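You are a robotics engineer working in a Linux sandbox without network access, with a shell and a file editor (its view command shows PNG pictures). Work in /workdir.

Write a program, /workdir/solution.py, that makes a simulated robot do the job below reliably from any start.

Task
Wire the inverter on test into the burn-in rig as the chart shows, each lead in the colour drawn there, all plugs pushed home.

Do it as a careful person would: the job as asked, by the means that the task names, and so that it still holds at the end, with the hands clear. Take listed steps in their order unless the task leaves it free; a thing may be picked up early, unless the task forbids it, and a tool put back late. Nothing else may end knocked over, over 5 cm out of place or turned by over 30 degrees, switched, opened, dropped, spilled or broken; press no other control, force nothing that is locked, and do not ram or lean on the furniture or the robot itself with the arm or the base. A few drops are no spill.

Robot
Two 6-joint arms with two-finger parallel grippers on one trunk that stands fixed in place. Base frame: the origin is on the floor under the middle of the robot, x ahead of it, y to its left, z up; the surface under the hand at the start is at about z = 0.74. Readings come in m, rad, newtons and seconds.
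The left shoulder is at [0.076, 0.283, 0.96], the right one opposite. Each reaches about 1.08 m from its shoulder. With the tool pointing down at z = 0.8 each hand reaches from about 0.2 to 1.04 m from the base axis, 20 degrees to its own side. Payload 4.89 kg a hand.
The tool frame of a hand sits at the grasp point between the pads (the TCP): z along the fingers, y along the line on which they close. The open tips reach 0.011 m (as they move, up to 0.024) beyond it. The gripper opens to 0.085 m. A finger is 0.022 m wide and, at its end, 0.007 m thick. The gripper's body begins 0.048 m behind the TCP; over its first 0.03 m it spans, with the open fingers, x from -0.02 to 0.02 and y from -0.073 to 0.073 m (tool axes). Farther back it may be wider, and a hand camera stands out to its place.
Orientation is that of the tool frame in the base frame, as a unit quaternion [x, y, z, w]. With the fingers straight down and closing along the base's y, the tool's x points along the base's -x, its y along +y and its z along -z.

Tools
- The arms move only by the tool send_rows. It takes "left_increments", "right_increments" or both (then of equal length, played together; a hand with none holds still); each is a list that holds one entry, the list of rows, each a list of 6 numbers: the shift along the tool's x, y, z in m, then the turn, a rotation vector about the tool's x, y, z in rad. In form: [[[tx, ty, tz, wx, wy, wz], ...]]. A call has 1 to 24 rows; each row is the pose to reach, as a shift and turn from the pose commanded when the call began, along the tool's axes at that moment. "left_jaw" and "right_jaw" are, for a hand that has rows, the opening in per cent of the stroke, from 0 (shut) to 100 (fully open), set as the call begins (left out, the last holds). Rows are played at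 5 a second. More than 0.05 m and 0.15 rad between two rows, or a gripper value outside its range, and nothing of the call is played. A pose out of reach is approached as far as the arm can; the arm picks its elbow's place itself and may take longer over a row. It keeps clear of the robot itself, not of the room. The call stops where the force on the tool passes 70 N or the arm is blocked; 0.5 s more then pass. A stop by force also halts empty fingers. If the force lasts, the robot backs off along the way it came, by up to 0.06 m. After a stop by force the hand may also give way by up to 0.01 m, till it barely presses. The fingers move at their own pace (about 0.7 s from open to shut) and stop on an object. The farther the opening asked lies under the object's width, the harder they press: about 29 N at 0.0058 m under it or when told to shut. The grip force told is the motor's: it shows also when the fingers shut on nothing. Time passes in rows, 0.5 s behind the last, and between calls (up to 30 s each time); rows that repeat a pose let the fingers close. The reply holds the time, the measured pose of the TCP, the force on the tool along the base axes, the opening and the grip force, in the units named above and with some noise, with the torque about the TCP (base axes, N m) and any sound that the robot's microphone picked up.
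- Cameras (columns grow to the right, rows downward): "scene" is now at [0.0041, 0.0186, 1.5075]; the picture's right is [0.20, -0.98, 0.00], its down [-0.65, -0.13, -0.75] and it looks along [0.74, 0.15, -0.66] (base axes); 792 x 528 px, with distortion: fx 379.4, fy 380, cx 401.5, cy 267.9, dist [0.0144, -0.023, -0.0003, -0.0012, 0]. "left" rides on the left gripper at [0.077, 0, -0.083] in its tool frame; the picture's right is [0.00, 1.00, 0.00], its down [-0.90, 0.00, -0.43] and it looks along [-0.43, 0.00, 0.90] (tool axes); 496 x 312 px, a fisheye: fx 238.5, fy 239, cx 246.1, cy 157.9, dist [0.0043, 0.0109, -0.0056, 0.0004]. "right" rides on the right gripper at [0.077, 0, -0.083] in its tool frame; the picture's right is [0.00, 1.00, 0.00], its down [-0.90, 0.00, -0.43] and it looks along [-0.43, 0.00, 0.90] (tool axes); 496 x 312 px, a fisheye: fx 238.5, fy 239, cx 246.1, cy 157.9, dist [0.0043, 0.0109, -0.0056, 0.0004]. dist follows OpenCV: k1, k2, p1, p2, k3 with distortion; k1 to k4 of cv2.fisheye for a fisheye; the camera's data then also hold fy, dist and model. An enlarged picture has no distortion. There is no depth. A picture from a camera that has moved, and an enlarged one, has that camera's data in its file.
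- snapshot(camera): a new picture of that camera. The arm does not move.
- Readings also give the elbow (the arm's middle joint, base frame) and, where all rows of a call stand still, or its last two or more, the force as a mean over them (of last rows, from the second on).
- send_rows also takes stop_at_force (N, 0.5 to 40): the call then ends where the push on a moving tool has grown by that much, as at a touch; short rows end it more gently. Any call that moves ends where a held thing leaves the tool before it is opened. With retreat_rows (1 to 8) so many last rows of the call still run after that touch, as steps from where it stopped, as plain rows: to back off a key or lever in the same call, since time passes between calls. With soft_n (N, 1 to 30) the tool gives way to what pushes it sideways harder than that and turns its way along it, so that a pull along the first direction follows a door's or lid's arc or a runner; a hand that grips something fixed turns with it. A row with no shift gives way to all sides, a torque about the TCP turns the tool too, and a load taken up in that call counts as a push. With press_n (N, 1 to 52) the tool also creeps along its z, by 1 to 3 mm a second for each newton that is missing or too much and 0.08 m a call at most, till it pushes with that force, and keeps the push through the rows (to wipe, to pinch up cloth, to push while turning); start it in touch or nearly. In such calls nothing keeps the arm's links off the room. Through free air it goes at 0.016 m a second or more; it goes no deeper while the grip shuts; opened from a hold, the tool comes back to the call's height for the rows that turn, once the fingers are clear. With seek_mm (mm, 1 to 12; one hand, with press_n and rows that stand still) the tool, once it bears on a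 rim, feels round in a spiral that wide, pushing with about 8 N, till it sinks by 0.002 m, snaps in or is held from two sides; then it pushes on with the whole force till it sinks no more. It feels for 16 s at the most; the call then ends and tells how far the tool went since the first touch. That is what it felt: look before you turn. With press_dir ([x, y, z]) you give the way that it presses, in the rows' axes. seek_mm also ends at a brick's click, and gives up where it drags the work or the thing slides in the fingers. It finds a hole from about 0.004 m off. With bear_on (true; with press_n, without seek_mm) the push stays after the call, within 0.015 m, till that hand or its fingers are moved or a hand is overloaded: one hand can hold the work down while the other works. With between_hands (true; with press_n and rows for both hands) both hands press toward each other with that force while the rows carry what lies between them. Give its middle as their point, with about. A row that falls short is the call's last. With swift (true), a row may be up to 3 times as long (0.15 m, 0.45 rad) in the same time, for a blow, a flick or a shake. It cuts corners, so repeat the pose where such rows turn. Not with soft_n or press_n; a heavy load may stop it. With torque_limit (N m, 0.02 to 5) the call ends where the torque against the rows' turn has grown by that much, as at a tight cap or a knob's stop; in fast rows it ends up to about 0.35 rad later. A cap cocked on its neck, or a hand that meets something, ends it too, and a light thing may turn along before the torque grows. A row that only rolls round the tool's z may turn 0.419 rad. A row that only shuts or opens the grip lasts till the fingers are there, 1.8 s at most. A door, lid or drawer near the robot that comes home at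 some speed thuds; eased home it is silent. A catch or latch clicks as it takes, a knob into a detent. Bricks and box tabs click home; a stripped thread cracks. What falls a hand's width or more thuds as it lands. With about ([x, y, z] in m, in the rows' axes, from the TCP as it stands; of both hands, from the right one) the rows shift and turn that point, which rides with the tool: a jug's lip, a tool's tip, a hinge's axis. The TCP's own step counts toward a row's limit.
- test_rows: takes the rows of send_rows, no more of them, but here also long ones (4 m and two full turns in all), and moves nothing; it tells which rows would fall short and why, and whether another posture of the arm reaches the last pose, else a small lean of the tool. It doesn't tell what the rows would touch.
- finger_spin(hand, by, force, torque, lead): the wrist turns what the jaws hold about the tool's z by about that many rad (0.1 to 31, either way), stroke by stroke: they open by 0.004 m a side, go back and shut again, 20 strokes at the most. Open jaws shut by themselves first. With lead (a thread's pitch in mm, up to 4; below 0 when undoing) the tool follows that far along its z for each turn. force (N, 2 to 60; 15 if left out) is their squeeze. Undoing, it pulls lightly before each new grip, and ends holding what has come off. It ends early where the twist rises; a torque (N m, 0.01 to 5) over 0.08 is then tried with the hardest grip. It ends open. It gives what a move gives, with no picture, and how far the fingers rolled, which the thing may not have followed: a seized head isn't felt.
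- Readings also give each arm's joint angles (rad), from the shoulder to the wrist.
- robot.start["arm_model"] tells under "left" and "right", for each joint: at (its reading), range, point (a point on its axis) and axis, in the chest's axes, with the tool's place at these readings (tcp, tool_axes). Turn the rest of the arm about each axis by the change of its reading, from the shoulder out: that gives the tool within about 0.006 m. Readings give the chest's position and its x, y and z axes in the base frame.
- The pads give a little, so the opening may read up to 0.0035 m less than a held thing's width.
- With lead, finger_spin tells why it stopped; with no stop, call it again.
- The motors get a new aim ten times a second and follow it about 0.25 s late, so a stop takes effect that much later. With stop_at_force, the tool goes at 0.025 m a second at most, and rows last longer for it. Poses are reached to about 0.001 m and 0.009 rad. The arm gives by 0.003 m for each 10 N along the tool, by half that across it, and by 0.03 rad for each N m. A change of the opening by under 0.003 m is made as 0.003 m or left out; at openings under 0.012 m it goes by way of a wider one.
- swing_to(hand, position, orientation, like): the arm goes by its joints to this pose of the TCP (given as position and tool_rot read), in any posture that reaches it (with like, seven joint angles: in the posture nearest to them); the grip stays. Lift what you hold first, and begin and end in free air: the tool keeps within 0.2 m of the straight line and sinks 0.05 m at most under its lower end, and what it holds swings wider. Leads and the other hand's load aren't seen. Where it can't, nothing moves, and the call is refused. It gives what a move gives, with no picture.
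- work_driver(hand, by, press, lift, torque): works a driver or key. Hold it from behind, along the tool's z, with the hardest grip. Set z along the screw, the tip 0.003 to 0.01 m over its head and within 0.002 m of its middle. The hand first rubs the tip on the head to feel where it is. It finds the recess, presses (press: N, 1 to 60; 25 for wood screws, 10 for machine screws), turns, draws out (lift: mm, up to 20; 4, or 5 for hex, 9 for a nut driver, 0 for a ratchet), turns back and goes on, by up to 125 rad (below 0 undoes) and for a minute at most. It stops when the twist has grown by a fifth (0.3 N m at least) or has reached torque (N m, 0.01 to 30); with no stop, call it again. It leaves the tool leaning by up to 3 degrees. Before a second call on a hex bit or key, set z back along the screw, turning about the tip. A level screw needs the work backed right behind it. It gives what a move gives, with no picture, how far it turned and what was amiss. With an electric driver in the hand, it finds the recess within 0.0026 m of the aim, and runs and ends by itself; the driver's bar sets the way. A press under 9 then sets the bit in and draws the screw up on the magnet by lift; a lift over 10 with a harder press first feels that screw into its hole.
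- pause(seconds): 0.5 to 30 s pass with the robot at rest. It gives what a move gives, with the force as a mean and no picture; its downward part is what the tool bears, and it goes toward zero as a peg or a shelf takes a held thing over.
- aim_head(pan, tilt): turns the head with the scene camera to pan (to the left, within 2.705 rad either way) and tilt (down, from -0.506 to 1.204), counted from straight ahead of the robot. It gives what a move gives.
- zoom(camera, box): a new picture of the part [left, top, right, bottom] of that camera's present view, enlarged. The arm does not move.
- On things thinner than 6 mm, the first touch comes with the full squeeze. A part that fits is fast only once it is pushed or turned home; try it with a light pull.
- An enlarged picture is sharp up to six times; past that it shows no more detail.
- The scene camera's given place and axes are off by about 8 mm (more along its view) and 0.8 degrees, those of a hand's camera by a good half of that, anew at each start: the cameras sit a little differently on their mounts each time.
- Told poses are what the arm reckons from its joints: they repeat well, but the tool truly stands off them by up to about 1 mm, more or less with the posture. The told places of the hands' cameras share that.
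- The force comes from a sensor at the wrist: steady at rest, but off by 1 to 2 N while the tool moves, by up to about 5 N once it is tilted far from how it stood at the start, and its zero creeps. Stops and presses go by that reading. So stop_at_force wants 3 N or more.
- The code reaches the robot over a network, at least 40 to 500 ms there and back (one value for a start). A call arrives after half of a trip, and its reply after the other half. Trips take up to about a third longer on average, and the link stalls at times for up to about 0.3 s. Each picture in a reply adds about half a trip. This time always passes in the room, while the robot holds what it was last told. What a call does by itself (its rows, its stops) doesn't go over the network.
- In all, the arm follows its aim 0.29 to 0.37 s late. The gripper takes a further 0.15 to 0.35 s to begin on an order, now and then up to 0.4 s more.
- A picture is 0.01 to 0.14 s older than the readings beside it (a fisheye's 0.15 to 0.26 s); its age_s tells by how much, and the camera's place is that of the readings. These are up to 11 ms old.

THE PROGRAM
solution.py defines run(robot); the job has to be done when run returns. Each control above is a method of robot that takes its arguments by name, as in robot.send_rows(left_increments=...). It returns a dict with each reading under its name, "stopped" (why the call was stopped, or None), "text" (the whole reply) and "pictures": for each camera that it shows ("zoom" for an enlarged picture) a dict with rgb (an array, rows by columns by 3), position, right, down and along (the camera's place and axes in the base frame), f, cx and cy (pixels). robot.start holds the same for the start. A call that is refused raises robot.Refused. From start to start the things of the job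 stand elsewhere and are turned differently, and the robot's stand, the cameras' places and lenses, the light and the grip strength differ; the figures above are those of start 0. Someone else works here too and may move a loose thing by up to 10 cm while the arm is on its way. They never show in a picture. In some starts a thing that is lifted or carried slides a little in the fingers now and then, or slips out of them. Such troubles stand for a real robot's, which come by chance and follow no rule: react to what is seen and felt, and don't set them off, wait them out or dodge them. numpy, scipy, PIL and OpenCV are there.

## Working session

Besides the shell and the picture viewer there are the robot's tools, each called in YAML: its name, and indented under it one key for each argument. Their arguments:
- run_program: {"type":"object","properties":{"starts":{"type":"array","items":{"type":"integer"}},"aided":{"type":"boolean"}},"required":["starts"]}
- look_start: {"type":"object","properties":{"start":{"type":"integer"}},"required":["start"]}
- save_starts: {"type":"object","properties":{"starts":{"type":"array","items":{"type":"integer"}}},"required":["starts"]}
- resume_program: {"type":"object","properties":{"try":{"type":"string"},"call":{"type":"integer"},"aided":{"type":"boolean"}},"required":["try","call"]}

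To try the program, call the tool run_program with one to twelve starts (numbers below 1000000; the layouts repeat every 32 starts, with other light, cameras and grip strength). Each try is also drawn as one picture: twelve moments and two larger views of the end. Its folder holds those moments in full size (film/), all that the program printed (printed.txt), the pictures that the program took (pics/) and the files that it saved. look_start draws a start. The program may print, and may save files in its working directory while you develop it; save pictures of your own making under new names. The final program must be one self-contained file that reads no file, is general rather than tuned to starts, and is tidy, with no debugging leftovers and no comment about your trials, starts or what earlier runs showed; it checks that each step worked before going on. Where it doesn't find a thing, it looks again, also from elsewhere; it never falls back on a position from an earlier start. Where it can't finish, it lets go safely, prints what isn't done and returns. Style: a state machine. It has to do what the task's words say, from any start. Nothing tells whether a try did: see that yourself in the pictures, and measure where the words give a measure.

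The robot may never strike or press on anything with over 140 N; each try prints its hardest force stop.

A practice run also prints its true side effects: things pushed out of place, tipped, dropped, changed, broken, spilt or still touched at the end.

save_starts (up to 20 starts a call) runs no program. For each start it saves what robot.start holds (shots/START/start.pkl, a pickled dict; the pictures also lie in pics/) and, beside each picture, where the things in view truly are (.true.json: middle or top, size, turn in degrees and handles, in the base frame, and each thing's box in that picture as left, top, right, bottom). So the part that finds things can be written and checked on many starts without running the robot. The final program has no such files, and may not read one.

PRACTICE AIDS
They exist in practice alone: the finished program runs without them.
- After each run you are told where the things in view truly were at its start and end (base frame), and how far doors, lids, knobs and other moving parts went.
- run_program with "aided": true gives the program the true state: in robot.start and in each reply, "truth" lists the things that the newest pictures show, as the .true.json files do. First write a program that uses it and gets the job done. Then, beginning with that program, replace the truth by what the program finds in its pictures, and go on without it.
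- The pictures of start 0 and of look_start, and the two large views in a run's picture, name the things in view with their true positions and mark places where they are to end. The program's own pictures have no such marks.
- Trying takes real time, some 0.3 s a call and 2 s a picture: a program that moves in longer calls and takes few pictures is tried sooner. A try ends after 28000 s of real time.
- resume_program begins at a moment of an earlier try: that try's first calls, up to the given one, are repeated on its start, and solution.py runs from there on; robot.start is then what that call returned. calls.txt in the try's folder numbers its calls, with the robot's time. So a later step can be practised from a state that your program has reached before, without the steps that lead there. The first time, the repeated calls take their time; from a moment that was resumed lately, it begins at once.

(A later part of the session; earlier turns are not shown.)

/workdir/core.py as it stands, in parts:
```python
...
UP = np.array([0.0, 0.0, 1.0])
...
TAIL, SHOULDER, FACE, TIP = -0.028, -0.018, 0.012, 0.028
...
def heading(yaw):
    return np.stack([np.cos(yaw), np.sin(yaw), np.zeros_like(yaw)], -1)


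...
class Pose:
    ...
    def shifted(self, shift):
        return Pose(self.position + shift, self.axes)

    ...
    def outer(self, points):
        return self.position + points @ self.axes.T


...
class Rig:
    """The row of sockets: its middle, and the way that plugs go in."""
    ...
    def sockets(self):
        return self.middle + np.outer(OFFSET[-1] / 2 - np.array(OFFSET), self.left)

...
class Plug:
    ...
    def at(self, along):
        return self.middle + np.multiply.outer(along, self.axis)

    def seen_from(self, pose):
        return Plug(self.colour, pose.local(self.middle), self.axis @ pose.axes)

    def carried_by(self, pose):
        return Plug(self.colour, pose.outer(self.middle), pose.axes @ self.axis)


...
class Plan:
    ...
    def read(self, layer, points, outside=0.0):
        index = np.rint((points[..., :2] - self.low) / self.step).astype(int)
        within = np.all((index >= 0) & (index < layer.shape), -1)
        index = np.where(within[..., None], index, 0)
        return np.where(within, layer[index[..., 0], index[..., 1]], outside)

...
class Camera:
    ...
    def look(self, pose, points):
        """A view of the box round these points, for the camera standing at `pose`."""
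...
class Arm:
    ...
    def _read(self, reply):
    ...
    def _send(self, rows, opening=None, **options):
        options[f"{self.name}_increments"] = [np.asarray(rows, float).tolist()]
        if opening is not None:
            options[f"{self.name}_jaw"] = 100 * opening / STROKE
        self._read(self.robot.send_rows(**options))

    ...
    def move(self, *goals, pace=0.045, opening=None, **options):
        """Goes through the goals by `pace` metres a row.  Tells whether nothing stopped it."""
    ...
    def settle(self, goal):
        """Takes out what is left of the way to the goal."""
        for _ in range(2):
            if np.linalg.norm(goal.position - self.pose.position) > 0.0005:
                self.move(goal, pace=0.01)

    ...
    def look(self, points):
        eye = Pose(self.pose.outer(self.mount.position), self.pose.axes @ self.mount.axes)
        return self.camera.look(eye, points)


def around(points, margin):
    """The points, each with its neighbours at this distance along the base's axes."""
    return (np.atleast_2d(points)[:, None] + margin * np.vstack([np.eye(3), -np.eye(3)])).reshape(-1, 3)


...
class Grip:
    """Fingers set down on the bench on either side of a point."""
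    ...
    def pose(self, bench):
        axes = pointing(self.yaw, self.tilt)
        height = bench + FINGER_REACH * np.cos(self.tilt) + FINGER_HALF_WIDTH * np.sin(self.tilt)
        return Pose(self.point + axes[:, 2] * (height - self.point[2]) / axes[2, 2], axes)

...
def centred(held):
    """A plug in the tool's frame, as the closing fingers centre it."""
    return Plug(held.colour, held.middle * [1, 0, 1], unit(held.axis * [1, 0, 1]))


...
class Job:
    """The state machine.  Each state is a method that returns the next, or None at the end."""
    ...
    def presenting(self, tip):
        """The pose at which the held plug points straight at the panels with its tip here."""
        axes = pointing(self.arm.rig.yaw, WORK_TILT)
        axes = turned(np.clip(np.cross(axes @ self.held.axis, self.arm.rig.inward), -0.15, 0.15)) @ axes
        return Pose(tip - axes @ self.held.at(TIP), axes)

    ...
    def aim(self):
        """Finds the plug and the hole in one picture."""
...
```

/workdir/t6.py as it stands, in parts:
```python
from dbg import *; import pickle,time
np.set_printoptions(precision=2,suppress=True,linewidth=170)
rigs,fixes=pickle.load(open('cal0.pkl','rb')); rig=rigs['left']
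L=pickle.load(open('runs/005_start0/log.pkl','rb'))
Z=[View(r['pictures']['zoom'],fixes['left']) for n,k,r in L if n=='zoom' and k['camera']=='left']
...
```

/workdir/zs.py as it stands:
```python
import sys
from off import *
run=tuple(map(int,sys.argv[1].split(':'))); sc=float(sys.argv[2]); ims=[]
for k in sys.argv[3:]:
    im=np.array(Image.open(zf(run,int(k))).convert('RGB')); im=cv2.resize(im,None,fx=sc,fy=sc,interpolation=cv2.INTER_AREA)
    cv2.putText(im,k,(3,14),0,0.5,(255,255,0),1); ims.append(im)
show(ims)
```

View /workdir/v/a.png

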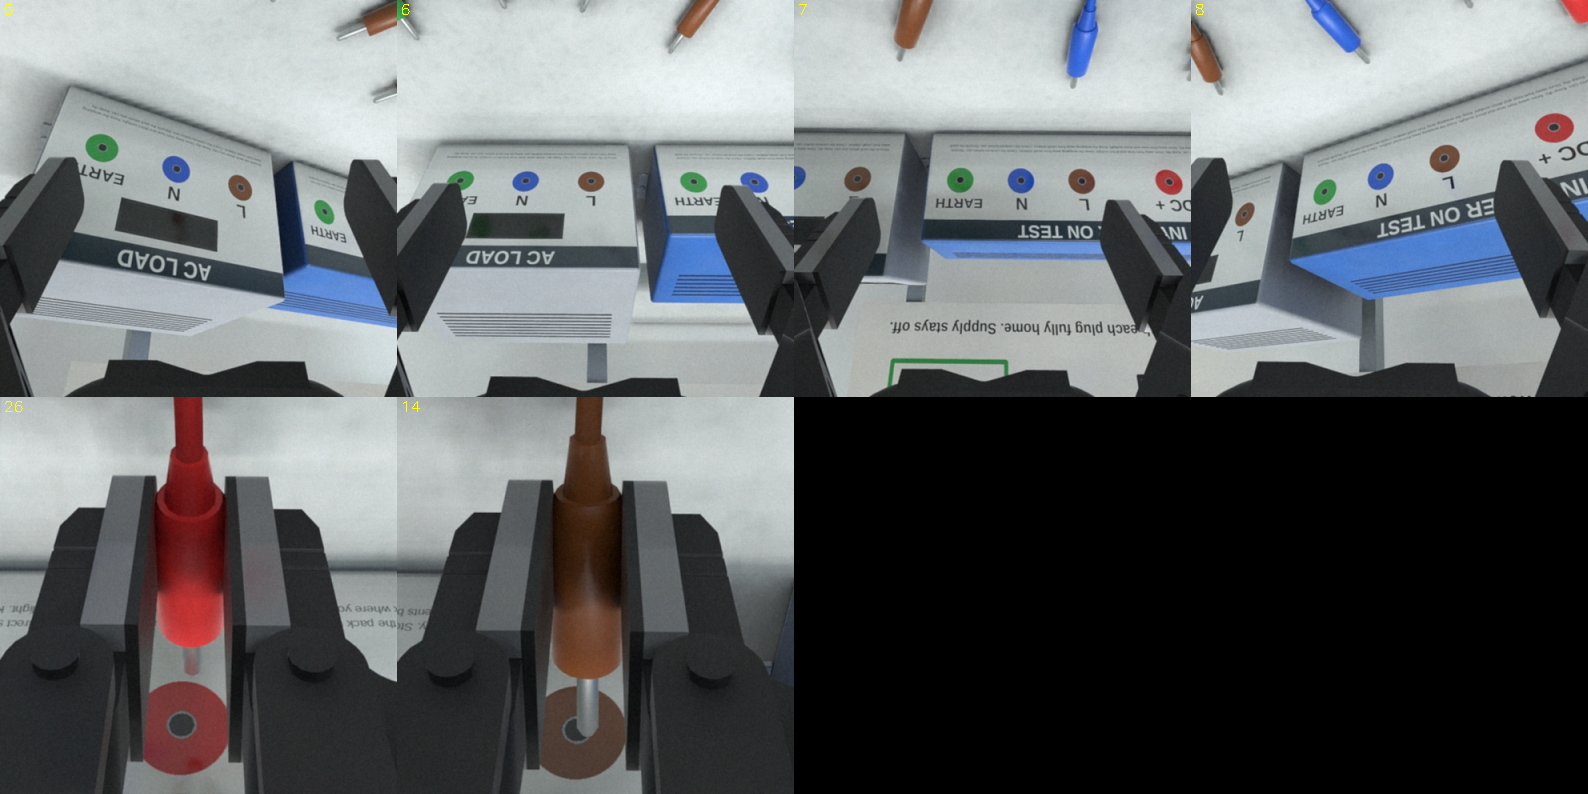

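```bash
cd /workdir; grep -v "^filled\|^\[survey\|^\[choose\|^\[let_go\|^\[inspect\|^\[grasp\|^\[carry\|^\[enter\|^\[push\|^links\|^inspect" runs/010_start1/log.txt | cut -c1-150 | head -150
```

```text
[locate_rig call 0 zoom 0 t 0 real 0]
[calibrate call 5 zoom 1 t 7.7 real 8]
[3, 4, 4, 4] 12
Rig(middle=([0.8828, 0.0001, 0.7814]), yaw=0.0015) [-0.0004  0.0003 -0.0027 -0.0002  0.006  -0.0018] 0.2203
[4, 5, 5, 4] 12
Rig(middle=([0.8829, 0.0021, 0.7819]), yaw=0.0005) [-0.0048  0.0022 -0.0013  0.0059 -0.0025 -0.0011] 0.0593
[-0.0017  0.0033 -0.0014 -0.0104  0.0064  0.0063] 0.0524
== 9 right [ 0.7904 -0.1874  0.7457] -8 [(2.4, 0), (2.0, 2), (2.3, 3), (2.6, 5), (2.2, 1), (2.2, 4), (1.0, 6), (1.0, 9), (2.9, 7), (2.6, 10), (2.2, 8)
hover [ 0.      0.0001 -0.0002] 0.005 0.96 raised [ 0.0001  0.0001 -0.0003] 0.019 0.95
touch [-0.0007 -0.0001 -0.    ] True
[aim call 33 zoom 14 t 67.3 real 68]
aim [ 0.   0.9 -0. ] [ 1.    -0.01  -0.003] 0.85
enter 0.0078 [-3.4 -0.3 -0.2] False
push 0.0157 [-10.2  -1.1   0.7] True
== 6 right [ 0.8021 -0.124   0.7457] 8 [(2.4, 0), (2.0, 2), (2.3, 3), (2.6, 5), (2.2, 1), (2.2, 4), (-9.0, 6), (2.4, 7), (2.1, 10), (1.7, 8), (1.6, 11
hover [-0.0001 -0.      0.0002] 0.005 0.97 raised [-0.     -0.      0.0002] 0.016 0.95
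touch [-0.0002 -0.0005  0.0001] True
[aim call 53 zoom 20 t 111.2 real 125]
aim [-0.   0.9 -0.1] [ 1.     0.008 -0.008] 0.88
enter 0.0088 [-3.   0.   0.6] False
push 0.0164 [-8.5 -1.4  0.5] True
   seated 9 -0.0225 0.0015
load L: the plug is not quite home
[press_home call 66 zoom 24 t 132.2 real 159]
relief 0.0077
press [0.0011 0.0003 0.0004] [-10.3  -1.4   0.9] 0.0077 False
press [0.0013 0.0002 0.0003] [-22.3  -2.8   3.3] 0.0077 False
press [ 0.0018 -0.     -0.0001] [-31.6  -3.7   3.9] 0.0077 False
press [ 0.0023 -0.0001 -0.0001] [-40.7  -4.2   4.1] 0.0081 False
== 11 right [ 0.7906 -0.3336  0.7457] -5 [(1.5, 0), (1.2, 2), (1.4, 3), (1.7, 5), (1.3, 1), (1.3, 4), (2.0, 7), (2.2, 10), (0.2, 8), (0.1, 11)]
hover [-0.0001 -0.0001  0.0001] 0.004 0.95 raised [-0.0001 -0.0001  0.    ] 0.016 0.94
touch [-0.0001  0.0005  0.0001] True
[aim call 88 zoom 29 t 187.8 real 217]
aim [0.2 0.8 0. ] [ 1.     0.002 -0.007] 0.97
enter 0.0078 [-4.4 -0.9 -0.4] False
push 0.0152 [-12.7  -1.1   1.1] True
load EARTH: the plug is not quite home
[press_home call 99 zoom 33 t 205.2 real 245]
relief 0.0077
press [ 0.0005 -0.0002  0.0002] [-12.7  -1.2   2.2] 0.0077 False
press [ 0.0016 -0.0002  0.0002] [-23.   -1.5   4.3] 0.0077 False
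press [ 0.0026 -0.0002 -0.0002] [-32.1  -2.1   6.2] 0.0077 False
press [ 0.0031 -0.0002 -0.0001] [-43.9  -2.6   6.3] 0.0081 False
== 8 right [ 0.7965 -0.2686  0.7457] -6 [(1.5, 0), (1.2, 2), (1.4, 3), (1.7, 5), (1.3, 1), (1.3, 4), (2.0, 7), (2.2, 10), (-9.8, 8)]
hover [-0.0001  0.     -0.0002] 0.005 0.94 raised [ 0.0001 -0.     -0.0003] 0.021 0.97
touch [ 0.     -0.0003  0.0001] True
[aim call 121 zoom 38 t 262.0 real 308]
aim [0.8 1.1 0.5] [ 1.     0.001 -0.003] 0.91
enter 0.0064 [-8.4 -0.9  1.6] False
push 0.0126 [-21.4  -1.9   3.5] False
push 0.0166 [-22.7  -2.3   3.9] True
== 7 right [0.8457 0.0313 0.7457] 9 [(1.5, 0), (1.2, 2), (1.4, 3), (1.7, 5), (1.3, 1), (1.3, 4), (1.0, 7), (1.2, 10)]
hover [-0.0002  0.0001  0.0003] 0.003 0.88 raised [-0.      0.0001  0.0001] 0.021 0.95
touch [-0.0001  0.0003 -0.0001] True
[aim call 143 zoom 44 t 310.8 real 375]
aim [-1.1  1.4  0.2] [1.    0.007 0.026] 0.62
enter 0.0002 [-0.4 -0.6 -0.3] True
SEEK [ 0.0033 -0.0022  0.0042] [-9.2  3.2  0.5] False
inverter N: the pin did not find its hole
[put_down call 149 zoom 45 t 336.4 real 431]
== 5 left [0.7674 0.0301 0.7457] 21 [(1.5, 0), (1.2, 2), (0.1, 3), (0.1, 5), (0.8, 1), (0.9, 4), (1.5, 7), (0.7, 10)]
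hover [-0.0002  0.0002 -0.0002] -0.0 0.77 raised [-0.0001  0.0003 -0.0004] 0.005 0.77
touch [-0.0001 -0.0003  0.0011] True
[aim call 164 zoom 50 t 374.7 real 486]
aim [ 0.2 -1.1  0. ] [ 1.     0.011 -0.009] 0.94
enter 0.0075 [-5.   0.   0.8] False
push 0.0135 [-16.4   1.7   2. ] False
push 0.0166 [-21.1   2.6   2.9] True
== 3 left [0.7465 0.0961 0.7457] 31 [(-9.9, 3), (1.5, 0), (1.2, 2), (1.0, 1), (1.1, 4), (1.5, 7), (0.7, 10)]
hover [-0.0001 -0.0001  0.0001] 0.005 0.94 raised [-0. -0. -0.] 0.015 0.93
touch [ 0.0003 -0.0002  0.0008] True
[aim call 184 zoom 56 t 420.5 real 552]
aim [-0.1 -1.   1. ] [1.    0.012 0.029] 1.0
enter 0.0069 [-4.5 -0.1 -0.3] False
push 0.0115 [-23.5   2.8   4.5] False
push 0.0173 [-24.    3.1   3. ] True
   seated 3 -0.0235 0.0017
ammeter OUT: the plug is not quite home
[press_home call 198 zoom 60 t 444.1 real 590]
relief 0.0071
press [0.0012 0.0002 0.0003] [-9.   1.3  1.3] 0.0071 False
press [0.0014 0.0002 0.0004] [-23.3   3.1   4. ] 0.0071 False
press [ 0.0028  0.0004 -0.0001] [-30.2   3.8   4.2] 0.0077 False
press [ 0.0031  0.0004 -0.0001] [-40.3   5.1   4.9] 0.0077 False
== 1 left [0.7611 0.2367 0.7457] -11 [(1.5, 0), (1.2, 2), (0.2, 1), (0.2, 4), (1.5, 7), (0.7, 10)]
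hover [-0.      0.     -0.0001] 0.004 0.93 raised [ 0.      0.     -0.0002] 0.016 0.96
touch [ 0.0001 -0.0003  0.0009] True
[aim call 220 zoom 65 t 498.6 real 650]
aim [-0.3 -1.3 -0.2] [ 1.    -0.002 -0.008] 0.94
enter 0.0075 [-5.2 -0.6  0.8] False
push 0.012 [-20.7   1.1   1.6] False
push 0.0189 [-17.7   0.6   1.1] True
supply -: the plug is not quite home
[press_home call 234 zoom 69 t 521.5 real 694]
relief 0.0071
press [0.0003 0.0002 0.0005] [-12.1   2.    2.4] 0.0071 False
press [0.0006 0.0001 0.0003] [-21.3   2.7   3.2] 0.0071 False
press [ 0.0025  0.0002 -0.0008] [-27.8   4.8   2. ] 0.0077 False
press [ 0.003   0.0002 -0.0008] [-36.8   5.4   4.2] 0.0077 False
== 4 left [0.7528 0.1697 0.7457] -36 [(1.7, 0), (1.8, 2), (-9.7, 4), (1.5, 7), (0.7, 10)]
hover [ 0.      0.     -0.0005] 0.002 0.94 raised [ 0.0001 -0.     -0.0009] 0.03 0.94
touch [0.0003 0.0001 0.001 ] True
[aim call 256 zoom 74 t 576.5 real 757]
aim [-0.3 -1.1 -0. ] [ 1.    -0.     0.002] 0.94
enter 0.0082 [-2.5  0.8 -0.1] False
push 0.0162 [-9.4  1.7  1.3] True
== 2 left [0.798  0.32   0.7457] 1 [(0.5, 0), (0.2, 2), (1.5, 7), (0.7, 10)]
hover [ 0.0001  0.     -0.0007] 0.003 0.96 raised [ 0.0002  0.     -0.001 ] 0.019 0.96
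touch [ 0.0001 -0.0001  0.0009] True
[aim call 274 zoom 80 t 615.4 real 811]
aim [-0.2 -1.  -0.1] [ 1.     0.006 -0.004] 0.94
enter 0.0072 [-4.7  0.6 -0.4] False
push 0.0144 [-14.3   1.4   0.7] False
push 0.0163 [-19.    2.3   1.1] True
== 0 left [0.7992 0.3788 0.7457] 44 [(-9.9, 0), (1.5, 7), (0.7, 10)]
hover [ 0.0001 -0.0001 -0.0001] 0.007 0.93 raised [ 0.0002 -0.0001 -0.0002] 0.028 0.94
touch [-0.0004  0.0003  0.0011] True
[aim call 293 zoom 86 t 656.9 real 867]
aim [-0.  -1.2 -0.1] [ 1.     0.004 -0.009] 0.94
enter 0.0075 [-5.1  0.1 -1.1] False
push 0.0147 [-15.2   0.2   0.4] False
push 0.0162 [-18.4   0.1   1.6] True
== 10 right [ 0.8035 -0.1051  0.7457] -17 [(1.5, 7), (0.7, 10)]
hover [-0.      0.      0.0002] -0.003 0.96 raised [-0.0002  0.0001  0.0004] -0.022 0.96
touch [ 0.0003  0.0002 -0.    ] True
[aim call 314 zoom 92 t 700.5 real 927]
aim [ 0.4  0.8 -0.4] [ 1.    -0.002 -0.019] 0.94
enter 0.008 [-4.3  1.3  1. ] False
push 0.0164 [-11.9  -1.    1.9] True
== 7 right [ 0.8501 -0.0541  0.7457] 30 [(-8.9, 7)]
[draw_clear call 329 zoom 97 t 728.7 real 969]
inverter N: no room to grip the plug, drawing it clear
shift plan 5.45 Grip(point=([ 0.7989, -0.0795,  0.7459]), yaw=0.3204, tilt=0.0, opening=0.018) Grip(point=([ 0.7389, -0.1395,  0.7459]), yaw=0.3204, t
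touch [ 0.0005 -0.      0.0003] True
cable 0.0028
drawn [ 0.0005 -0.0002  0.0027] [-0.4 -0.8  0.4] 0.0028 False
== 7 right [ 0.7892 -0.1141  0.7457] 40 [(-9.9, 7)]
hover [-0.0002 -0.      0.0006] 0.002 0.99 raised [-0.0002 -0.0001  0.0007] 0.004 0.99
touch [ 0.0003  0.0008 -0.0001] True
[aim call 348 zoom 103 t 776.2 real 1055]
aim [-2.   0.9 -1.1] [ 1.     0.009 -0.   ] 1.0
enter 0.0071 [-6.4 -1.1  0.4] False
push 0.0112 [-23.6  -3.6   4.9] False
push 0.0189 [-22.1  -3.6   8.2] False
push 0.0208 [-23.2  -3.6   8.8] False
push 0.0222 [-25.1  -3.6   8.9] False
   seated 7 -0.028 0.009
inverter N: the plug is not quite home
[press_home call 363 zoom 107 t 801.4 real 1095]
relief 0.0068
```

```bash
cd /workdir; python zs.py 10:1 1.05 92 44 103 56 38 74
```

```text
(no output)
```

View /workdir/v/a.png

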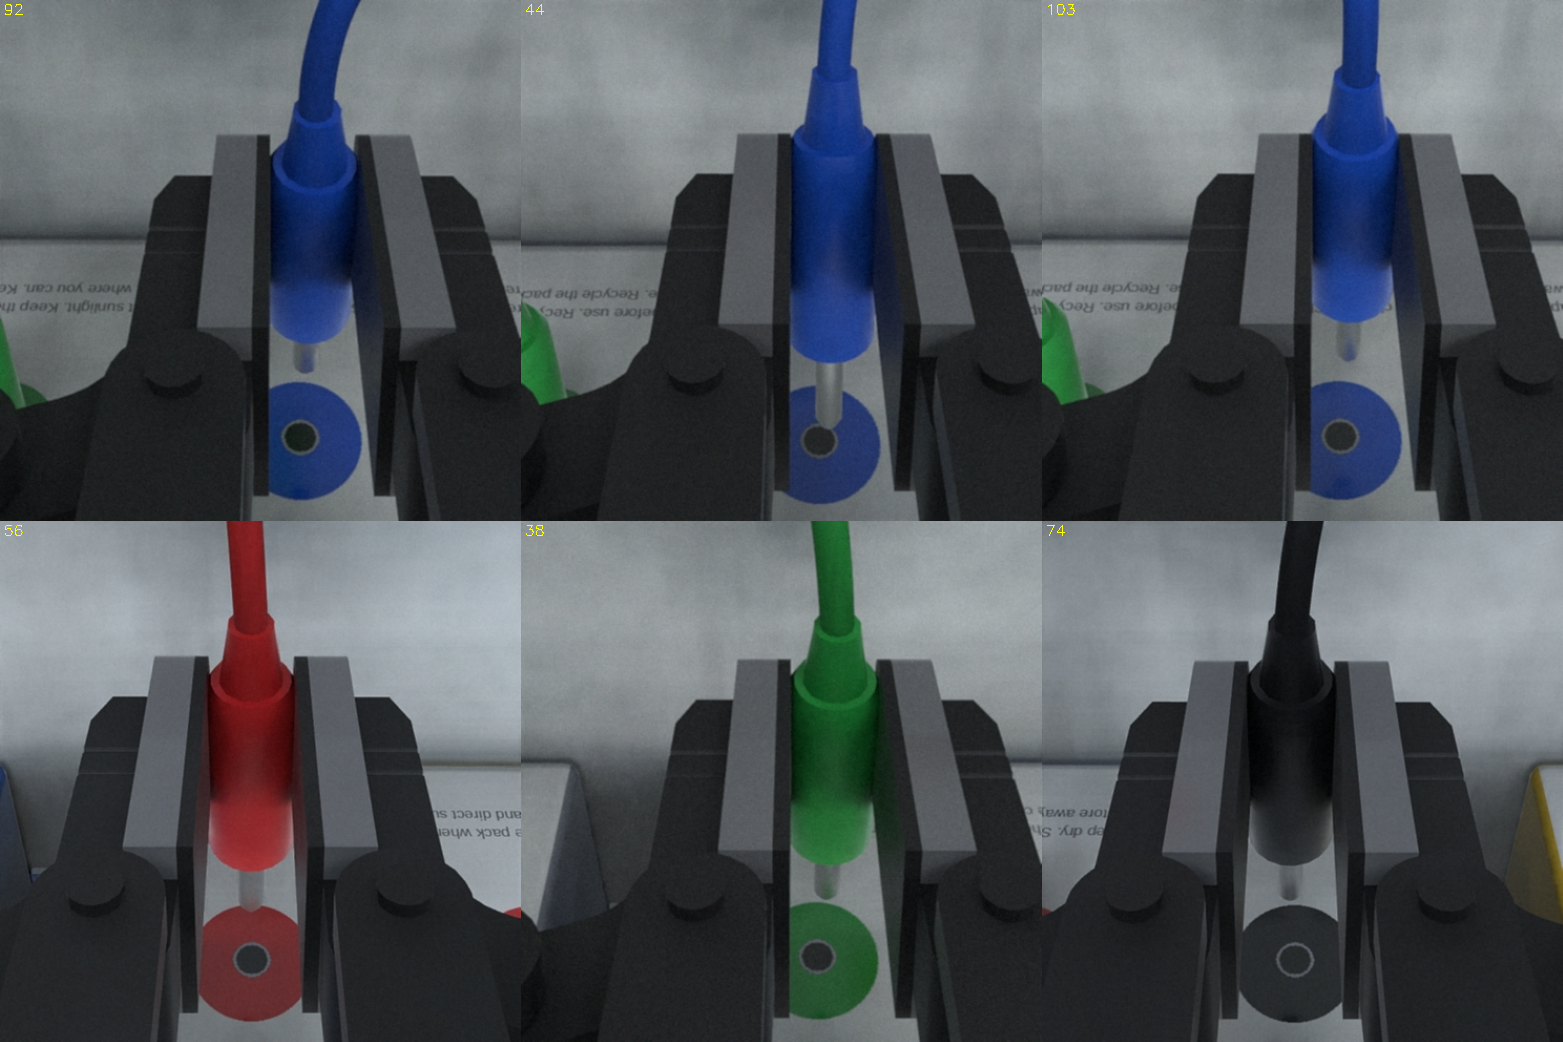

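```bash
cd /workdir; grep -n -A12 "zoom 101 \|zoom 102 " runs/010_start1/log.txt | cut -c1-200 | head -40; sed -n 340,362p runs/010_start1/calls.txt | cut -c1-220; python - <<'E'
import json,glob
t=json.load(open(glob.glob('/workdir/shots/1/pics/*scene.true.json')[0])); print(json.dumps(t)[:900])
E
```

```text
287:[choose call 341 zoom 101 t 754.8 real 1026]
288-== 7 right [ 0.7892 -0.1141  0.7457] 40 [(-9.9, 7)]
289:[inspect call 341 zoom 101 t 754.8 real 1026]
290-inspect [ 0.7893 -0.1125  0.7459] Grip(point=([ 0.7825, -0.1183,  0.7459]), yaw=0.7083, tilt=0.25, opening=0.022) 0.0
291:[grasp call 343 zoom 102 t 761.6 real 1030]
292-hover [-0.0002 -0.      0.0006] 0.002 0.99 raised [-0.0002 -0.0001  0.0007] 0.004 0.99
293-touch [ 0.0003  0.0008 -0.0001] True
294-[carry call 347 zoom 103 t 772.1 real 1040]
295-[aim call 348 zoom 103 t 776.2 real 1055]
296-aim [-2.   0.9 -1.1] [ 1.     0.009 -0.   ] 1.0
297-[enter call 349 zoom 104 t 776.2 real 1056]
298-enter 0.0071 [-6.4 -1.1  0.4] False
299-[push call 351 zoom 104 t 781.8 real 1070]
300-push 0.0112 [-23.6  -3.6   4.9] False
301-push 0.0189 [-22.1  -3.6   8.2] False
302-push 0.0208 [-23.2  -3.6   8.8] False
303-push 0.0222 [-25.1  -3.6   8.9] False
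340 755.9 s zoom
341 756.5 s zoom
342 761.6 s send_rows
343 762.0 s zoom
344 765.7 s send_rows
345 766.1 s zoom
346 770.0 s send_rows
347 772.1 s send_rows
348 776.2 s send_rows
349 776.6 s zoom
350 778.7 s send_rows
351 781.8 s send_rows
352 784.1 s send_rows
353 786.1 s send_rows
354 787.6 s send_rows
355 789.2 s send_rows
356 790.8 s send_rows
357 792.3 s send_rows
358 794.8 s send_rows
359 796.7 s send_rows
360 801.4 s send_rows
361 801.8 s zoom
362 802.4 s zoom
{"time_s": 0.0, "things": [{"name": "red test lead", "centre": [0.688, 0.351, 0.743], "corners": [[0.772, 0.32, 0.746], [0.771, 0.384, 0.746], [0.639, 0.386, 0.742], [0.635, 0.317, 0.742]], "top_z": 0.746, "box": [250, 270, 294, 316]}, {"name": "red banana plug", "centre": [0.798, 0.384, 0.746], "size": [0.012, 0.012, 0.056], "yaw": -89.0, "tilt": 90, "foot_top_z": [0.74, 0.752], "box": [267, 255, 274, 271]}, {"name": "red banana plug", "centre": [0.799, 0.32, 0.746], "size": [0.012, 0.012, 0.056], "yaw": -89.0, "tilt": 90, "foot_top_z": [0.74, 0.752], "box": [291, 256, 298, 270]}, {"name": "black test lead", "centre": [0.648, 0.227, 0.743], "corners": [[0.736, 0.243, 0.746], [0.6, 0.266, 0.742], [0.586, 0.209, 0.742], [0.723, 0.18, 0.746]], "top_z": 0.746, "box": [298, 281, 344, 332]}, {"name": "black banana plug", "centre": [0.762, 0.237, 0.746], "size": [0.012, 0.012, 0.056], "yaw": -
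```

```bash
cd /workdir; cp solution.py sol_dev_backup.py; cat > exp1.py <<'E'

def run(robot):
    np.set_printoptions(precision=4, suppress=True, linewidth=250)
    last = {}
    class Spy:
        start, Refused = robot.start, robot.Refused
        def __getattr__(s, name):
            def call(**k):
                r = getattr(robot, name)(**k); last.clear(); last.update(r); return r
            return call
    spy = Spy(); job = Job(spy)
    c = np.load("/workdir/runs/010_start1/cal.npz"); R = lambda a: Rig(a[:3], float(a[3]))
    job.rig, job.scene.fix = R(c["rig"]), c["scene"]
    for arm, r, f in zip(job.arms, c["rigs"], c["fixes"]): arm.rig, arm.camera.fix = R(r), f
    job.arm = arm = job.arms[1]; job.socket = 7; rig = arm.rig; inward = rig.inward
    g = Grip(np.array([0.7825, -0.1183, 0.7459]), 0.7083, 0.25, 0.022)
    job.held = centred(Plug("blue", np.array([0.7893, -0.1125, 0.7461]), heading(0.7083)).seen_from(g.pose(rig.bench).shifted(0.0002*UP)))
    def truth():
        t = last.get("truth"); t = t["things"] if isinstance(t, dict) else t
        return [(x["centre"], x["yaw"], x["tilt"]) for x in t or [] if x["name"] == "blue banana plug" and abs(x["centre"][1] + 0.098) < 0.02]
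    job.aim(); print("truth", truth(), "est", job.held.carried_by(arm.pose))
    def state(tag):
        ref = job.presenting(job.hole)
        tip = arm.pose.outer(job.held.at(TIP)) - job.hole
        rot = Rotation.from_matrix(arm.pose.axes @ ref.axes.T).as_rotvec()
        print(tag, "tip", (1e3 * tip).round(1), "rot", (1e3*rot).round(0), "F", arm.force, "T", np.array(last["right_wrist_torque"]), arm.width, arm.snapped, truth())
    before = job.presenting(job.hole - 0.004 * inward)
    arm.move(before, pace=0.008); arm.settle(before); state("before")
    for k in range(14):
        arm._send([[*(0.002 * inward @ arm.pose.axes), 0, 0, 0]] * 3); state(k)
        if arm.snapped or arm.force[0] < -19: break
    arm.look(around([job.held.carried_by(arm.pose).at(TAIL - 0.004), rig.sockets[7]], 0.012)); print(truth())
    for k in range(3):
        arm._send([[*((0.00018 * arm.force * [0, 1, 1]) @ arm.pose.axes), 0, 0, 0]] * 3); state("null")
    for k in range(6):
        if arm.snapped: break
        arm._send([[*((0.002 * inward + 0.00018 * arm.force * [0, 1, 1]) @ arm.pose.axes), 0, 0, 0]] * 3); state(k)
    arm.look(around([job.held.carried_by(arm.pose).at(TAIL - 0.004), rig.sockets[7]], 0.012)); print(truth())
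    for k in range(12):
        arm._send([[*((-0.003 * inward) @ arm.pose.axes), 0, 0, 0]] * 3); state("out")
    arm.look(around([job.held.carried_by(arm.pose).at(TAIL - 0.004), rig.sockets[7]], 0.012)); print(truth())
E
cat core.py exp1.py > solution.py
```

```text
(no output)
```

resume_program:
  try: "010_start1"
  call: 348
  aided: true

```text
start 1: the program crashed; ended at 776 s after 0 calls; force stops 0; side effects: rig blue neutral lead b is still touched; picture: runs/011_start1/film.png
truly, at the start (base frame, m): red test lead middle [0.688, 0.351, 0.743]; red banana plug middle [0.798, 0.384, 0.746], turned -89.0 degrees; red banana plug middle [0.799, 0.32, 0.746], turned -89.0 degrees; black test lead middle [0.648, 0.227, 0.743]; black banana plug middle [0.762, 0.237, 0.746], turned -101.0 degrees; black banana plug middle [0.75, 0.175, 0.746], turned -101.0 degrees; red test lead middle [0.654, 0.021, 0.743]; red banana plug middle [0.745, 0.09, 0.746], turned -69.0 degrees; red banana plug middle [0.768, 0.031, 0.746], turned -69.0 degrees; brown test lead middle [0.687, -0.139, 0.743]; brown banana plug middle [0.8, -0.124, 0.746], turned -99.0 degrees; brown banana plug middle [0.791, -0.187, 0.746], turned -99.0 degrees; blue test lead middle [0.745, -0.027, 0.744]; blue banana plug middle [0.846, 0.032, 0.746], turned -81.0 degrees; blue banana plug middle [0.855, -0.031, 0.746], turned -81.0 degrees; green test lead middle [0.684, -0.291, 0.743]
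truly, at the end (base frame, m): red test lead middle [0.766, 0.253, 0.761]; red banana plug middle [0.871, 0.324, 0.782], turned -90.0 degrees; red banana plug middle [0.871, 0.183, 0.782], turned -90.0 degrees; black test lead middle [0.774, 0.168, 0.764]; black banana plug middle [0.871, 0.274, 0.782], turned -90.0 degrees; black banana plug middle [0.871, 0.061, 0.782], turned -90.0 degrees; red test lead middle [0.764, 0.073, 0.761]; red banana plug middle [0.871, 0.135, 0.782], turned -90.0 degrees; red banana plug middle [0.871, 0.015, 0.782], turned -90.0 degrees; brown test lead middle [0.769, -0.136, 0.76]; brown banana plug middle [0.871, -0.051, 0.782], turned -90.0 degrees; brown banana plug middle [0.871, -0.221, 0.782], turned -90.0 degrees; blue test lead middle [0.76, -0.18, 0.776]; blue banana plug middle [0.871, -0.271, 0.782], turned -90.0 degrees; blue banana plug middle [0.835, -0.097, 0.779], turned 87.0 degrees; green test lead middle [0.768, -0.232, 0.765]
Traceback (most recent call last):
  File "solution.py", line 1268, in run
    spy = Spy(); job = Job(spy)
                       ~~~^^^^^
  File "solution.py", line 945, in __init__
    self.arms = [Arm(robot, "left"), Arm(robot, "right")]
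                 ~~~^^^^^^^^^^^^^^^
  File "solution.py", line 621, in __init__
    self.camera, self.rig, self.yaw = Camera(robot, name), None, 0.0
                                      ~~~~~~^^^^^^^^^^^^^
  File "solution.py", line 597, in __init__
    picture = robot.start["pictures"][name]
              ~~~~~~~~~~~~~~~~~~~~~~~^^^^^^
KeyError: 'left'
```

```bash
cd /workdir; python - <<'E'
s=open('exp1.py').read()
s=s.replace('''    class Spy:
        start, Refused = robot.start, robot.Refused
''','''    import pickle
    class Spy:
        start, Refused = pickle.load(open("/workdir/shots/1/start.pkl", "rb")), robot.Refused
''')
s=s.replace('''    job.arm = arm = job.arms[1];''','''    for a in job.arms: a._read(robot.start)
    job.arm = arm = job.arms[1];''')
open('exp1.py','w').write(s)
E
cat core.py exp1.py > solution.py; python -c "import ast;ast.parse(open('solution.py').read())"
```

```text
(no output)
```

resume_program:
  try: "010_start1"
  call: 348
  aided: true

```text
start 1: the program ran to its end; ended at 839 s after 40 calls; force stops 0; side effects: none; picture: runs/012_start1/film.png
truly, at the start (base frame, m): red test lead middle [0.688, 0.351, 0.743]; red banana plug middle [0.798, 0.384, 0.746], turned -89.0 degrees; red banana plug middle [0.799, 0.32, 0.746], turned -89.0 degrees; black test lead middle [0.648, 0.227, 0.743]; black banana plug middle [0.762, 0.237, 0.746], turned -101.0 degrees; black banana plug middle [0.75, 0.175, 0.746], turned -101.0 degrees; red test lead middle [0.654, 0.021, 0.743]; red banana plug middle [0.745, 0.09, 0.746], turned -69.0 degrees; red banana plug middle [0.768, 0.031, 0.746], turned -69.0 degrees; brown test lead middle [0.687, -0.139, 0.743]; brown banana plug middle [0.8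, -0.124, 0.746], turned -99.0 degrees; brown banana plug middle [0.791, -0.187, 0.746], turned -99.0 degrees; blue test lead middle [0.745, -0.027, 0.744]; blue banana plug middle [0.846, 0.032, 0.746], turned -81.0 degrees; blue banana plug middle [0.855, -0.031, 0.746], turned -81.0 degrees; green test lead middle [0.684, -0.291, 0.743]
truly, at the end (base frame, m): red test lead middle [0.766, 0.253, 0.761]; red banana plug middle [0.871, 0.324, 0.782], turned -90.0 degrees; red banana plug middle [0.871, 0.183, 0.782], turned -90.0 degrees; black test lead middle [0.774, 0.168, 0.764]; black banana plug middle [0.871, 0.274, 0.782], turned -90.0 degrees; black banana plug middle [0.871, 0.061, 0.782], turned -90.0 degrees; red test lead middle [0.764, 0.073, 0.761]; red banana plug middle [0.871, 0.135, 0.782], turned -90.0 degrees; red banana plug middle [0.871, 0.015, 0.782], turned -90.0 degrees; brown test lead middle [0.77, -0.13, 0.762]; brown banana plug middle [0.871, -0.051, 0.782], turned -90.0 degrees; brown banana plug middle [0.871, -0.221, 0.782], turned -90.0 degrees; blue test lead middle [0.772, -0.175, 0.775]; blue banana plug middle [0.871, -0.271, 0.782], turned -90.0 degrees; blue banana plug middle [0.864, -0.098, 0.781], turned 84.0 degrees; green test lead middle [0.768, -0.232, 0.766]
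28 0.01] 0.0121 False [([0.866, -0.097, 0.781], 84.0, 93)]
0 tip [14.6 -0.1 -0.3] rot [ 3. 25. -0.] F [-21.3  -0.5   1.6] T [ 0.05  0.38 -0.01] 0.0121 False [([0.866, -0.097, 0.781], 84.0, 93)]
1 tip [15.8  0.1  0.2] rot [ 3. 27. -0.] F [-21.8  -0.8   2.5] T [0.08 0.44 0.02] 0.0121 False [([0.866, -0.097, 0.781], 84.0, 93)]
2 tip [18.  -0.   0.9] rot [ 3. 27. -0.] F [-22.   -1.    2.7] T [0.1  0.47 0.02] 0.0121 False [([0.866, -0.097, 0.781], 84.0, 93)]
3 tip [21.  -0.   2.5] rot [ 3. 23. -0.] F [-19.6  -0.8   2.9] T [0.09 0.43 0.02] 0.0115 False [([0.866, -0.097, 0.781], 84.0, 93)]
4 tip [22.5 -0.   3.2] rot [ 3. 25. -0.] F [-20.9  -0.8   4. ] T [0.07 0.42 0.01] 0.0112 False [([0.866, -0.097, 0.781], 84.0, 93)]
5 tip [23.2 -0.1  3.3] rot [ 4. 25.  2.] F [-22.6   1.1   3.6] T [0.15 0.52 0.01] 0.0112 False [([0.866, -0.097, 0.781], 84.0, 93)]
[([0.866, -0.097, 0.781], 84.0, 93)]
out tip [23.3 -0.3  3.5] rot [ 5. 20. -0.] F [-16.2   0.    2.1] T [0.11 0.39 0.02] 0.0112 False [([0.866, -0.097, 0.781], 84.0, 93)]
out tip [23.3 -0.3  3.9] rot [ 4. 10. -0.] F [-6.8  1.3  0.5] T [0.12 0.18 0.04] 0.0112 False [([0.866, -0.097, 0.781], 84.0, 93)]
out tip [23.3 -0.4  4.5] rot [ 6. -2.  0.] F [ 2.6  2.5 -0.7] T [ 0.18 -0.14  0.07] 0.0112 False [([0.866, -0.097, 0.781], 85.0, 93)]
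out tip [23.1 -0.7  5.2] rot [  9. -12.  -2.] F [10.9  3.2 -0.5] T [ 0.19 -0.27  0.04] 0.0112 False [([0.866, -0.097, 0.781], 85.0, 92)]
out tip [20.1 -1.3  5.9] rot [  5. -12.  -2.] F [10.8  1.8  0. ] T [ 0.11 -0.28  0.  ] 0.0109 False [([0.864, -0.098, 0.781], 87.0, 92)]
out tip [14.8 -1.4  9.5] rot [ 5. -6. -2.] F [ 2.4 -0.3  6.1] T [ 0.11 -0.06  0.02] 0.0 False [([0.864, -0.098, 0.781], 84.0, 93)]
out tip [12.2 -1.5  9.2] rot [ 5. -6. -2.] F [3.4 0.  7. ] T [ 0.08 -0.04 -0.01] 0.0 False [([0.864, -0.098, 0.781], 84.0, 93)]
out tip [ 8.4 -1.5  8.7] rot [ 5. -2. -2.] F [ 0.  -0.3  0.8] T [0.08 0.05 0.  ] 0.0 False [([0.864, -0.098, 0.781], 84.0, 93)]
out tip [ 5.9 -1.6  8.5] rot [ 5. -4. -2.] F [ 0.7 -0.8 -0.6] T [0.09 0.07 0.01] 0.0 False [([0.864, -0.098, 0.781], 84.0, 93)]
out tip [ 2.8 -1.6  8.6] rot [ 5. -4. -2.] F [ 0.4 -0.8  0. ] T [0.11 0.05 0.02] 0.0 False [([0.864, -0.098, 0.781], 84.0, 93)]
out tip [-0.4 -1.7  8.4] rot [ 5. -4. -2.] F [ 0.3 -0.6 -0.3] T [0.08 0.02 0.02] 0.0 False [([0.864, -0.098, 0.781], 84.0, 93)]
out tip [-3.3 -1.5  8.6] rot [ 5. -4. -2.] F [ 0.3 -0.5 -0.4] T [0.08 0.02 0.  ] 0.0 False [([0.864, -0.098, 0.781], 84.0, 93)]
[([0.864, -0.098, 0.781], 84.0, 93)]
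```

```bash
cd /workdir; head -24 runs/012_start1/printed.txt | cut -c1-200; python zs.py 12:1 1.05 0 1 2 3
```

```text
aim [-0.4  0.9 -0.2] [ 1.     0.006 -0.002] 0.91
truth [([0.835, -0.097, 0.781], 91.0, 90)] est Plug(colour='blue', middle=array([ 0.835 , -0.0957,  0.7811]), axis=array([ 1.    ,  0.0064, -0.0022]))
before tip [-3.8  0.5 -0.1] rot [ 2.  2. -0.] F [-0.2 -1.  -0.2] T [ 0.12 -0.03  0.04] 0.0121 False [([0.851, -0.097, 0.782], 90.0, 90)]
0 tip [-2.8  0.4 -0.2] rot [ 2.  2. -0.] F [-0.4 -1.1 -0.3] T [ 0.11 -0.03  0.04] 0.0121 False [([0.852, -0.097, 0.782], 90.0, 90)]
1 tip [-0.1  0.5 -0.7] rot [ 2.  2. -0.] F [-0.6 -1.1 -0.3] T [ 0.1  -0.08  0.04] 0.0121 False [([0.854, -0.097, 0.781], 90.0, 90)]
2 tip [ 1.5 -0.4 -0.5] rot [ 2.  2. -0.] F [-0.3 -0.8 -0.3] T [ 0.07 -0.04  0.03] 0.0121 False [([0.856, -0.097, 0.781], 90.0, 90)]
3 tip [ 3.4 -0.2 -0.3] rot [ 2.  2. -0.] F [-0.8  0.   0. ] T [ 0.02 -0.11  0.03] 0.0121 False [([0.858, -0.097, 0.782], 89.0, 91)]
4 tip [ 4.5 -0.  -0.2] rot [ 2.  4. -0.] F [-3.6 -0.4 -0.1] T [ 0.03 -0.04  0.01] 0.0121 False [([0.859, -0.097, 0.782], 89.0, 91)]
5 tip [ 5.8  0.1 -0.6] rot [ 1.  6. -1.] F [-6.4 -0.8  0.2] T [0.06 0.01 0.01] 0.0121 False [([0.86, -0.097, 0.781], 88.0, 91)]
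6 tip [ 7.8 -0.1 -0.5] rot [ 1.  4. -1.] F [-4.6 -0.9  0.6] T [ 0.05 -0.01  0.01] 0.0121 False [([0.862, -0.097, 0.781], 86.0, 91)]
7 tip [ 9.9  0.  -0.7] rot [ 1.  4. -1.] F [-5.7 -0.9  0.6] T [0.02 0.02 0.  ] 0.0121 False [([0.864, -0.097, 0.781], 86.0, 91)]
8 tip [10.6  0.1 -0.7] rot [ 2.  8. -0.] F [-8.8 -1.3  1.4] T [ 0.03  0.04 -0.01] 0.0121 False [([0.865, -0.097, 0.781], 87.0, 91)]
9 tip [11.2  0.3 -0.9] rot [ 3. 12. -0.] F [-12.4  -1.5   2.3] T [ 0.    0.09 -0.03] 0.0121 False [([0.866, -0.097, 0.781], 86.0, 92)]
10 tip [11.6  0.2 -1.3] rot [ 1. 16. -3.] F [-18.   -2.4   3. ] T [ 0.02  0.21 -0.07] 0.0121 False [([0.866, -0.097, 0.781], 84.0, 93)]
11 tip [12.5  0.1 -1.1] rot [ 1. 20. -3.] F [-20.7  -3.1   3.8] T [ 0.    0.3  -0.07] 0.0121 False [([0.866, -0.097, 0.781], 84.0, 93)]
[([0.866, -0.097, 0.781], 84.0, 93)]
null tip [13.2  0.1 -0.9] rot [ 3. 20. -0.] F [-18.8  -0.7   3.3] T [ 0.07  0.31 -0.01] 0.0121 False [([0.866, -0.097, 0.781], 84.0, 93)]
null tip [13.3 -0.  -0.9] rot [ 3. 20. -0.] F [-19.4  -0.2   1.5] T [0.04 0.27 0.  ] 0.0121 False [([0.866, -0.097, 0.781], 84.0, 93)]
null tip [13.3 -0.  -0.9] rot [ 3. 20. -0.] F [-19.2  -0.5   1.4] T [0.07 0.28 0.01] 0.0121 False [([0.866, -0.097, 0.781], 84.0, 93)]
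0 tip [14.6 -0.1 -0.3] rot [ 3. 25. -0.] F [-21.3  -0.5   1.6] T [ 0.05  0.38 -0.01] 0.0121 False [([0.866, -0.097, 0.781], 84.0, 93)]
1 tip [15.8  0.1  0.2] rot [ 3. 27. -0.] F [-21.8  -0.8   2.5] T [0.08 0.44 0.02] 0.0121 False [([0.866, -0.097, 0.781], 84.0, 93)]
2 tip [18.  -0.   0.9] rot [ 3. 27. -0.] F [-22.   -1.    2.7] T [0.1  0.47 0.02] 0.0121 False [([0.866, -0.097, 0.781], 84.0, 93)]
3 tip [21.  -0.   2.5] rot [ 3. 23. -0.] F [-19.6  -0.8   2.9] T [0.09 0.43 0.02] 0.0115 False [([0.866, -0.097, 0.781], 84.0, 93)]
4 tip [22.5 -0.   3.2] rot [ 3. 25. -0.] F [-20.9  -0.8   4. ] T [0.07 0.42 0.01] 0.0112 False [([0.866, -0.097, 0.781], 84.0, 93)]
```

View /workdir/v/a.png

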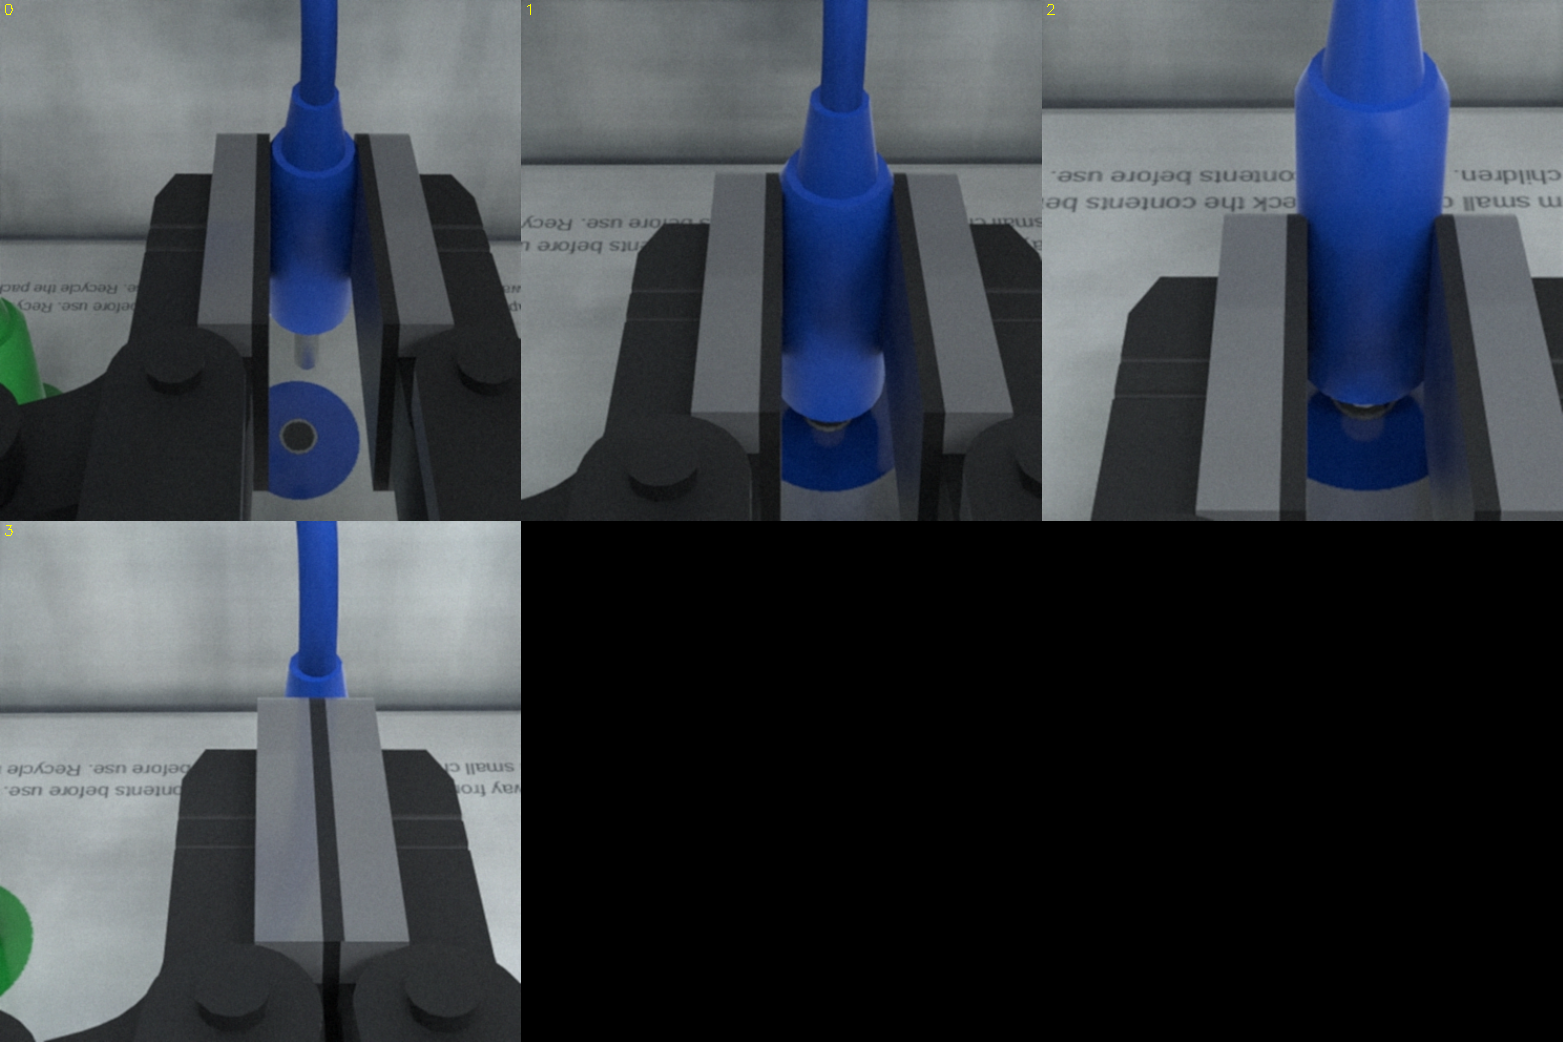

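```bash
cd /workdir; python - <<'E'
s=open('exp1.py').read()
head=s[:s.index('    job.aim(); print')]
open('exp_head.py','w').write(head+'''
    def depth(): return arm.pose.outer(job.held.at(TIP)) - job.hole
    def step(v, n=3, **k): arm._send([[*(np.array(v) @ arm.pose.axes), 0, 0, 0]] * n, **k)
    def brief():
        t = truth(); d = depth() * 1e3
        return f"({d[0]:.1f} {d[1]:.1f} {d[2]:.1f}|{arm.force[0]:.0f} {arm.force[1]:.1f} {arm.force[2]:.1f}|{t[0][2] if t else 0}{' SNAP' if arm.snapped else ''})"
    def out():
        for _ in range(12):
            step(-0.003 * inward, 2)
            if depth()[0] < -0.003: break
        arm.move(job.presenting(rig.sockets[7] - 0.02 * inward), pace=0.01); robot.pause(seconds=0.5); job.aim()
''')
open('exp2.py','w').write('''
    job.aim()
    for dy, dz in ((0, 0.001), (0, 0.0005), (0, 0), (0, 0.0015), (0.0007, 0.0005), (-0.0007, 0.0005), (0, -0.0005)):
        before = job.presenting(job.hole - 0.004 * inward)
        arm.move(before, pace=0.008); arm.settle(before)
        arm.move(before.shifted(0.010 * inward + [0, dy, dz]), pace=0.002)
        log = [brief()]
        for k in range(8):
            step(0.0015 * inward); log.append(brief())
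            if arm.snapped or arm.force[0] < -11 or depth()[0] > 0.0128: break
        print(dy, dz, " ".join(log))
        if arm.snapped: return
        out()
''')
E
cat core.py exp_head.py exp2.py > solution.py; python -c "import ast;ast.parse(open('solution.py').read())"
```

```text
(no output)
```

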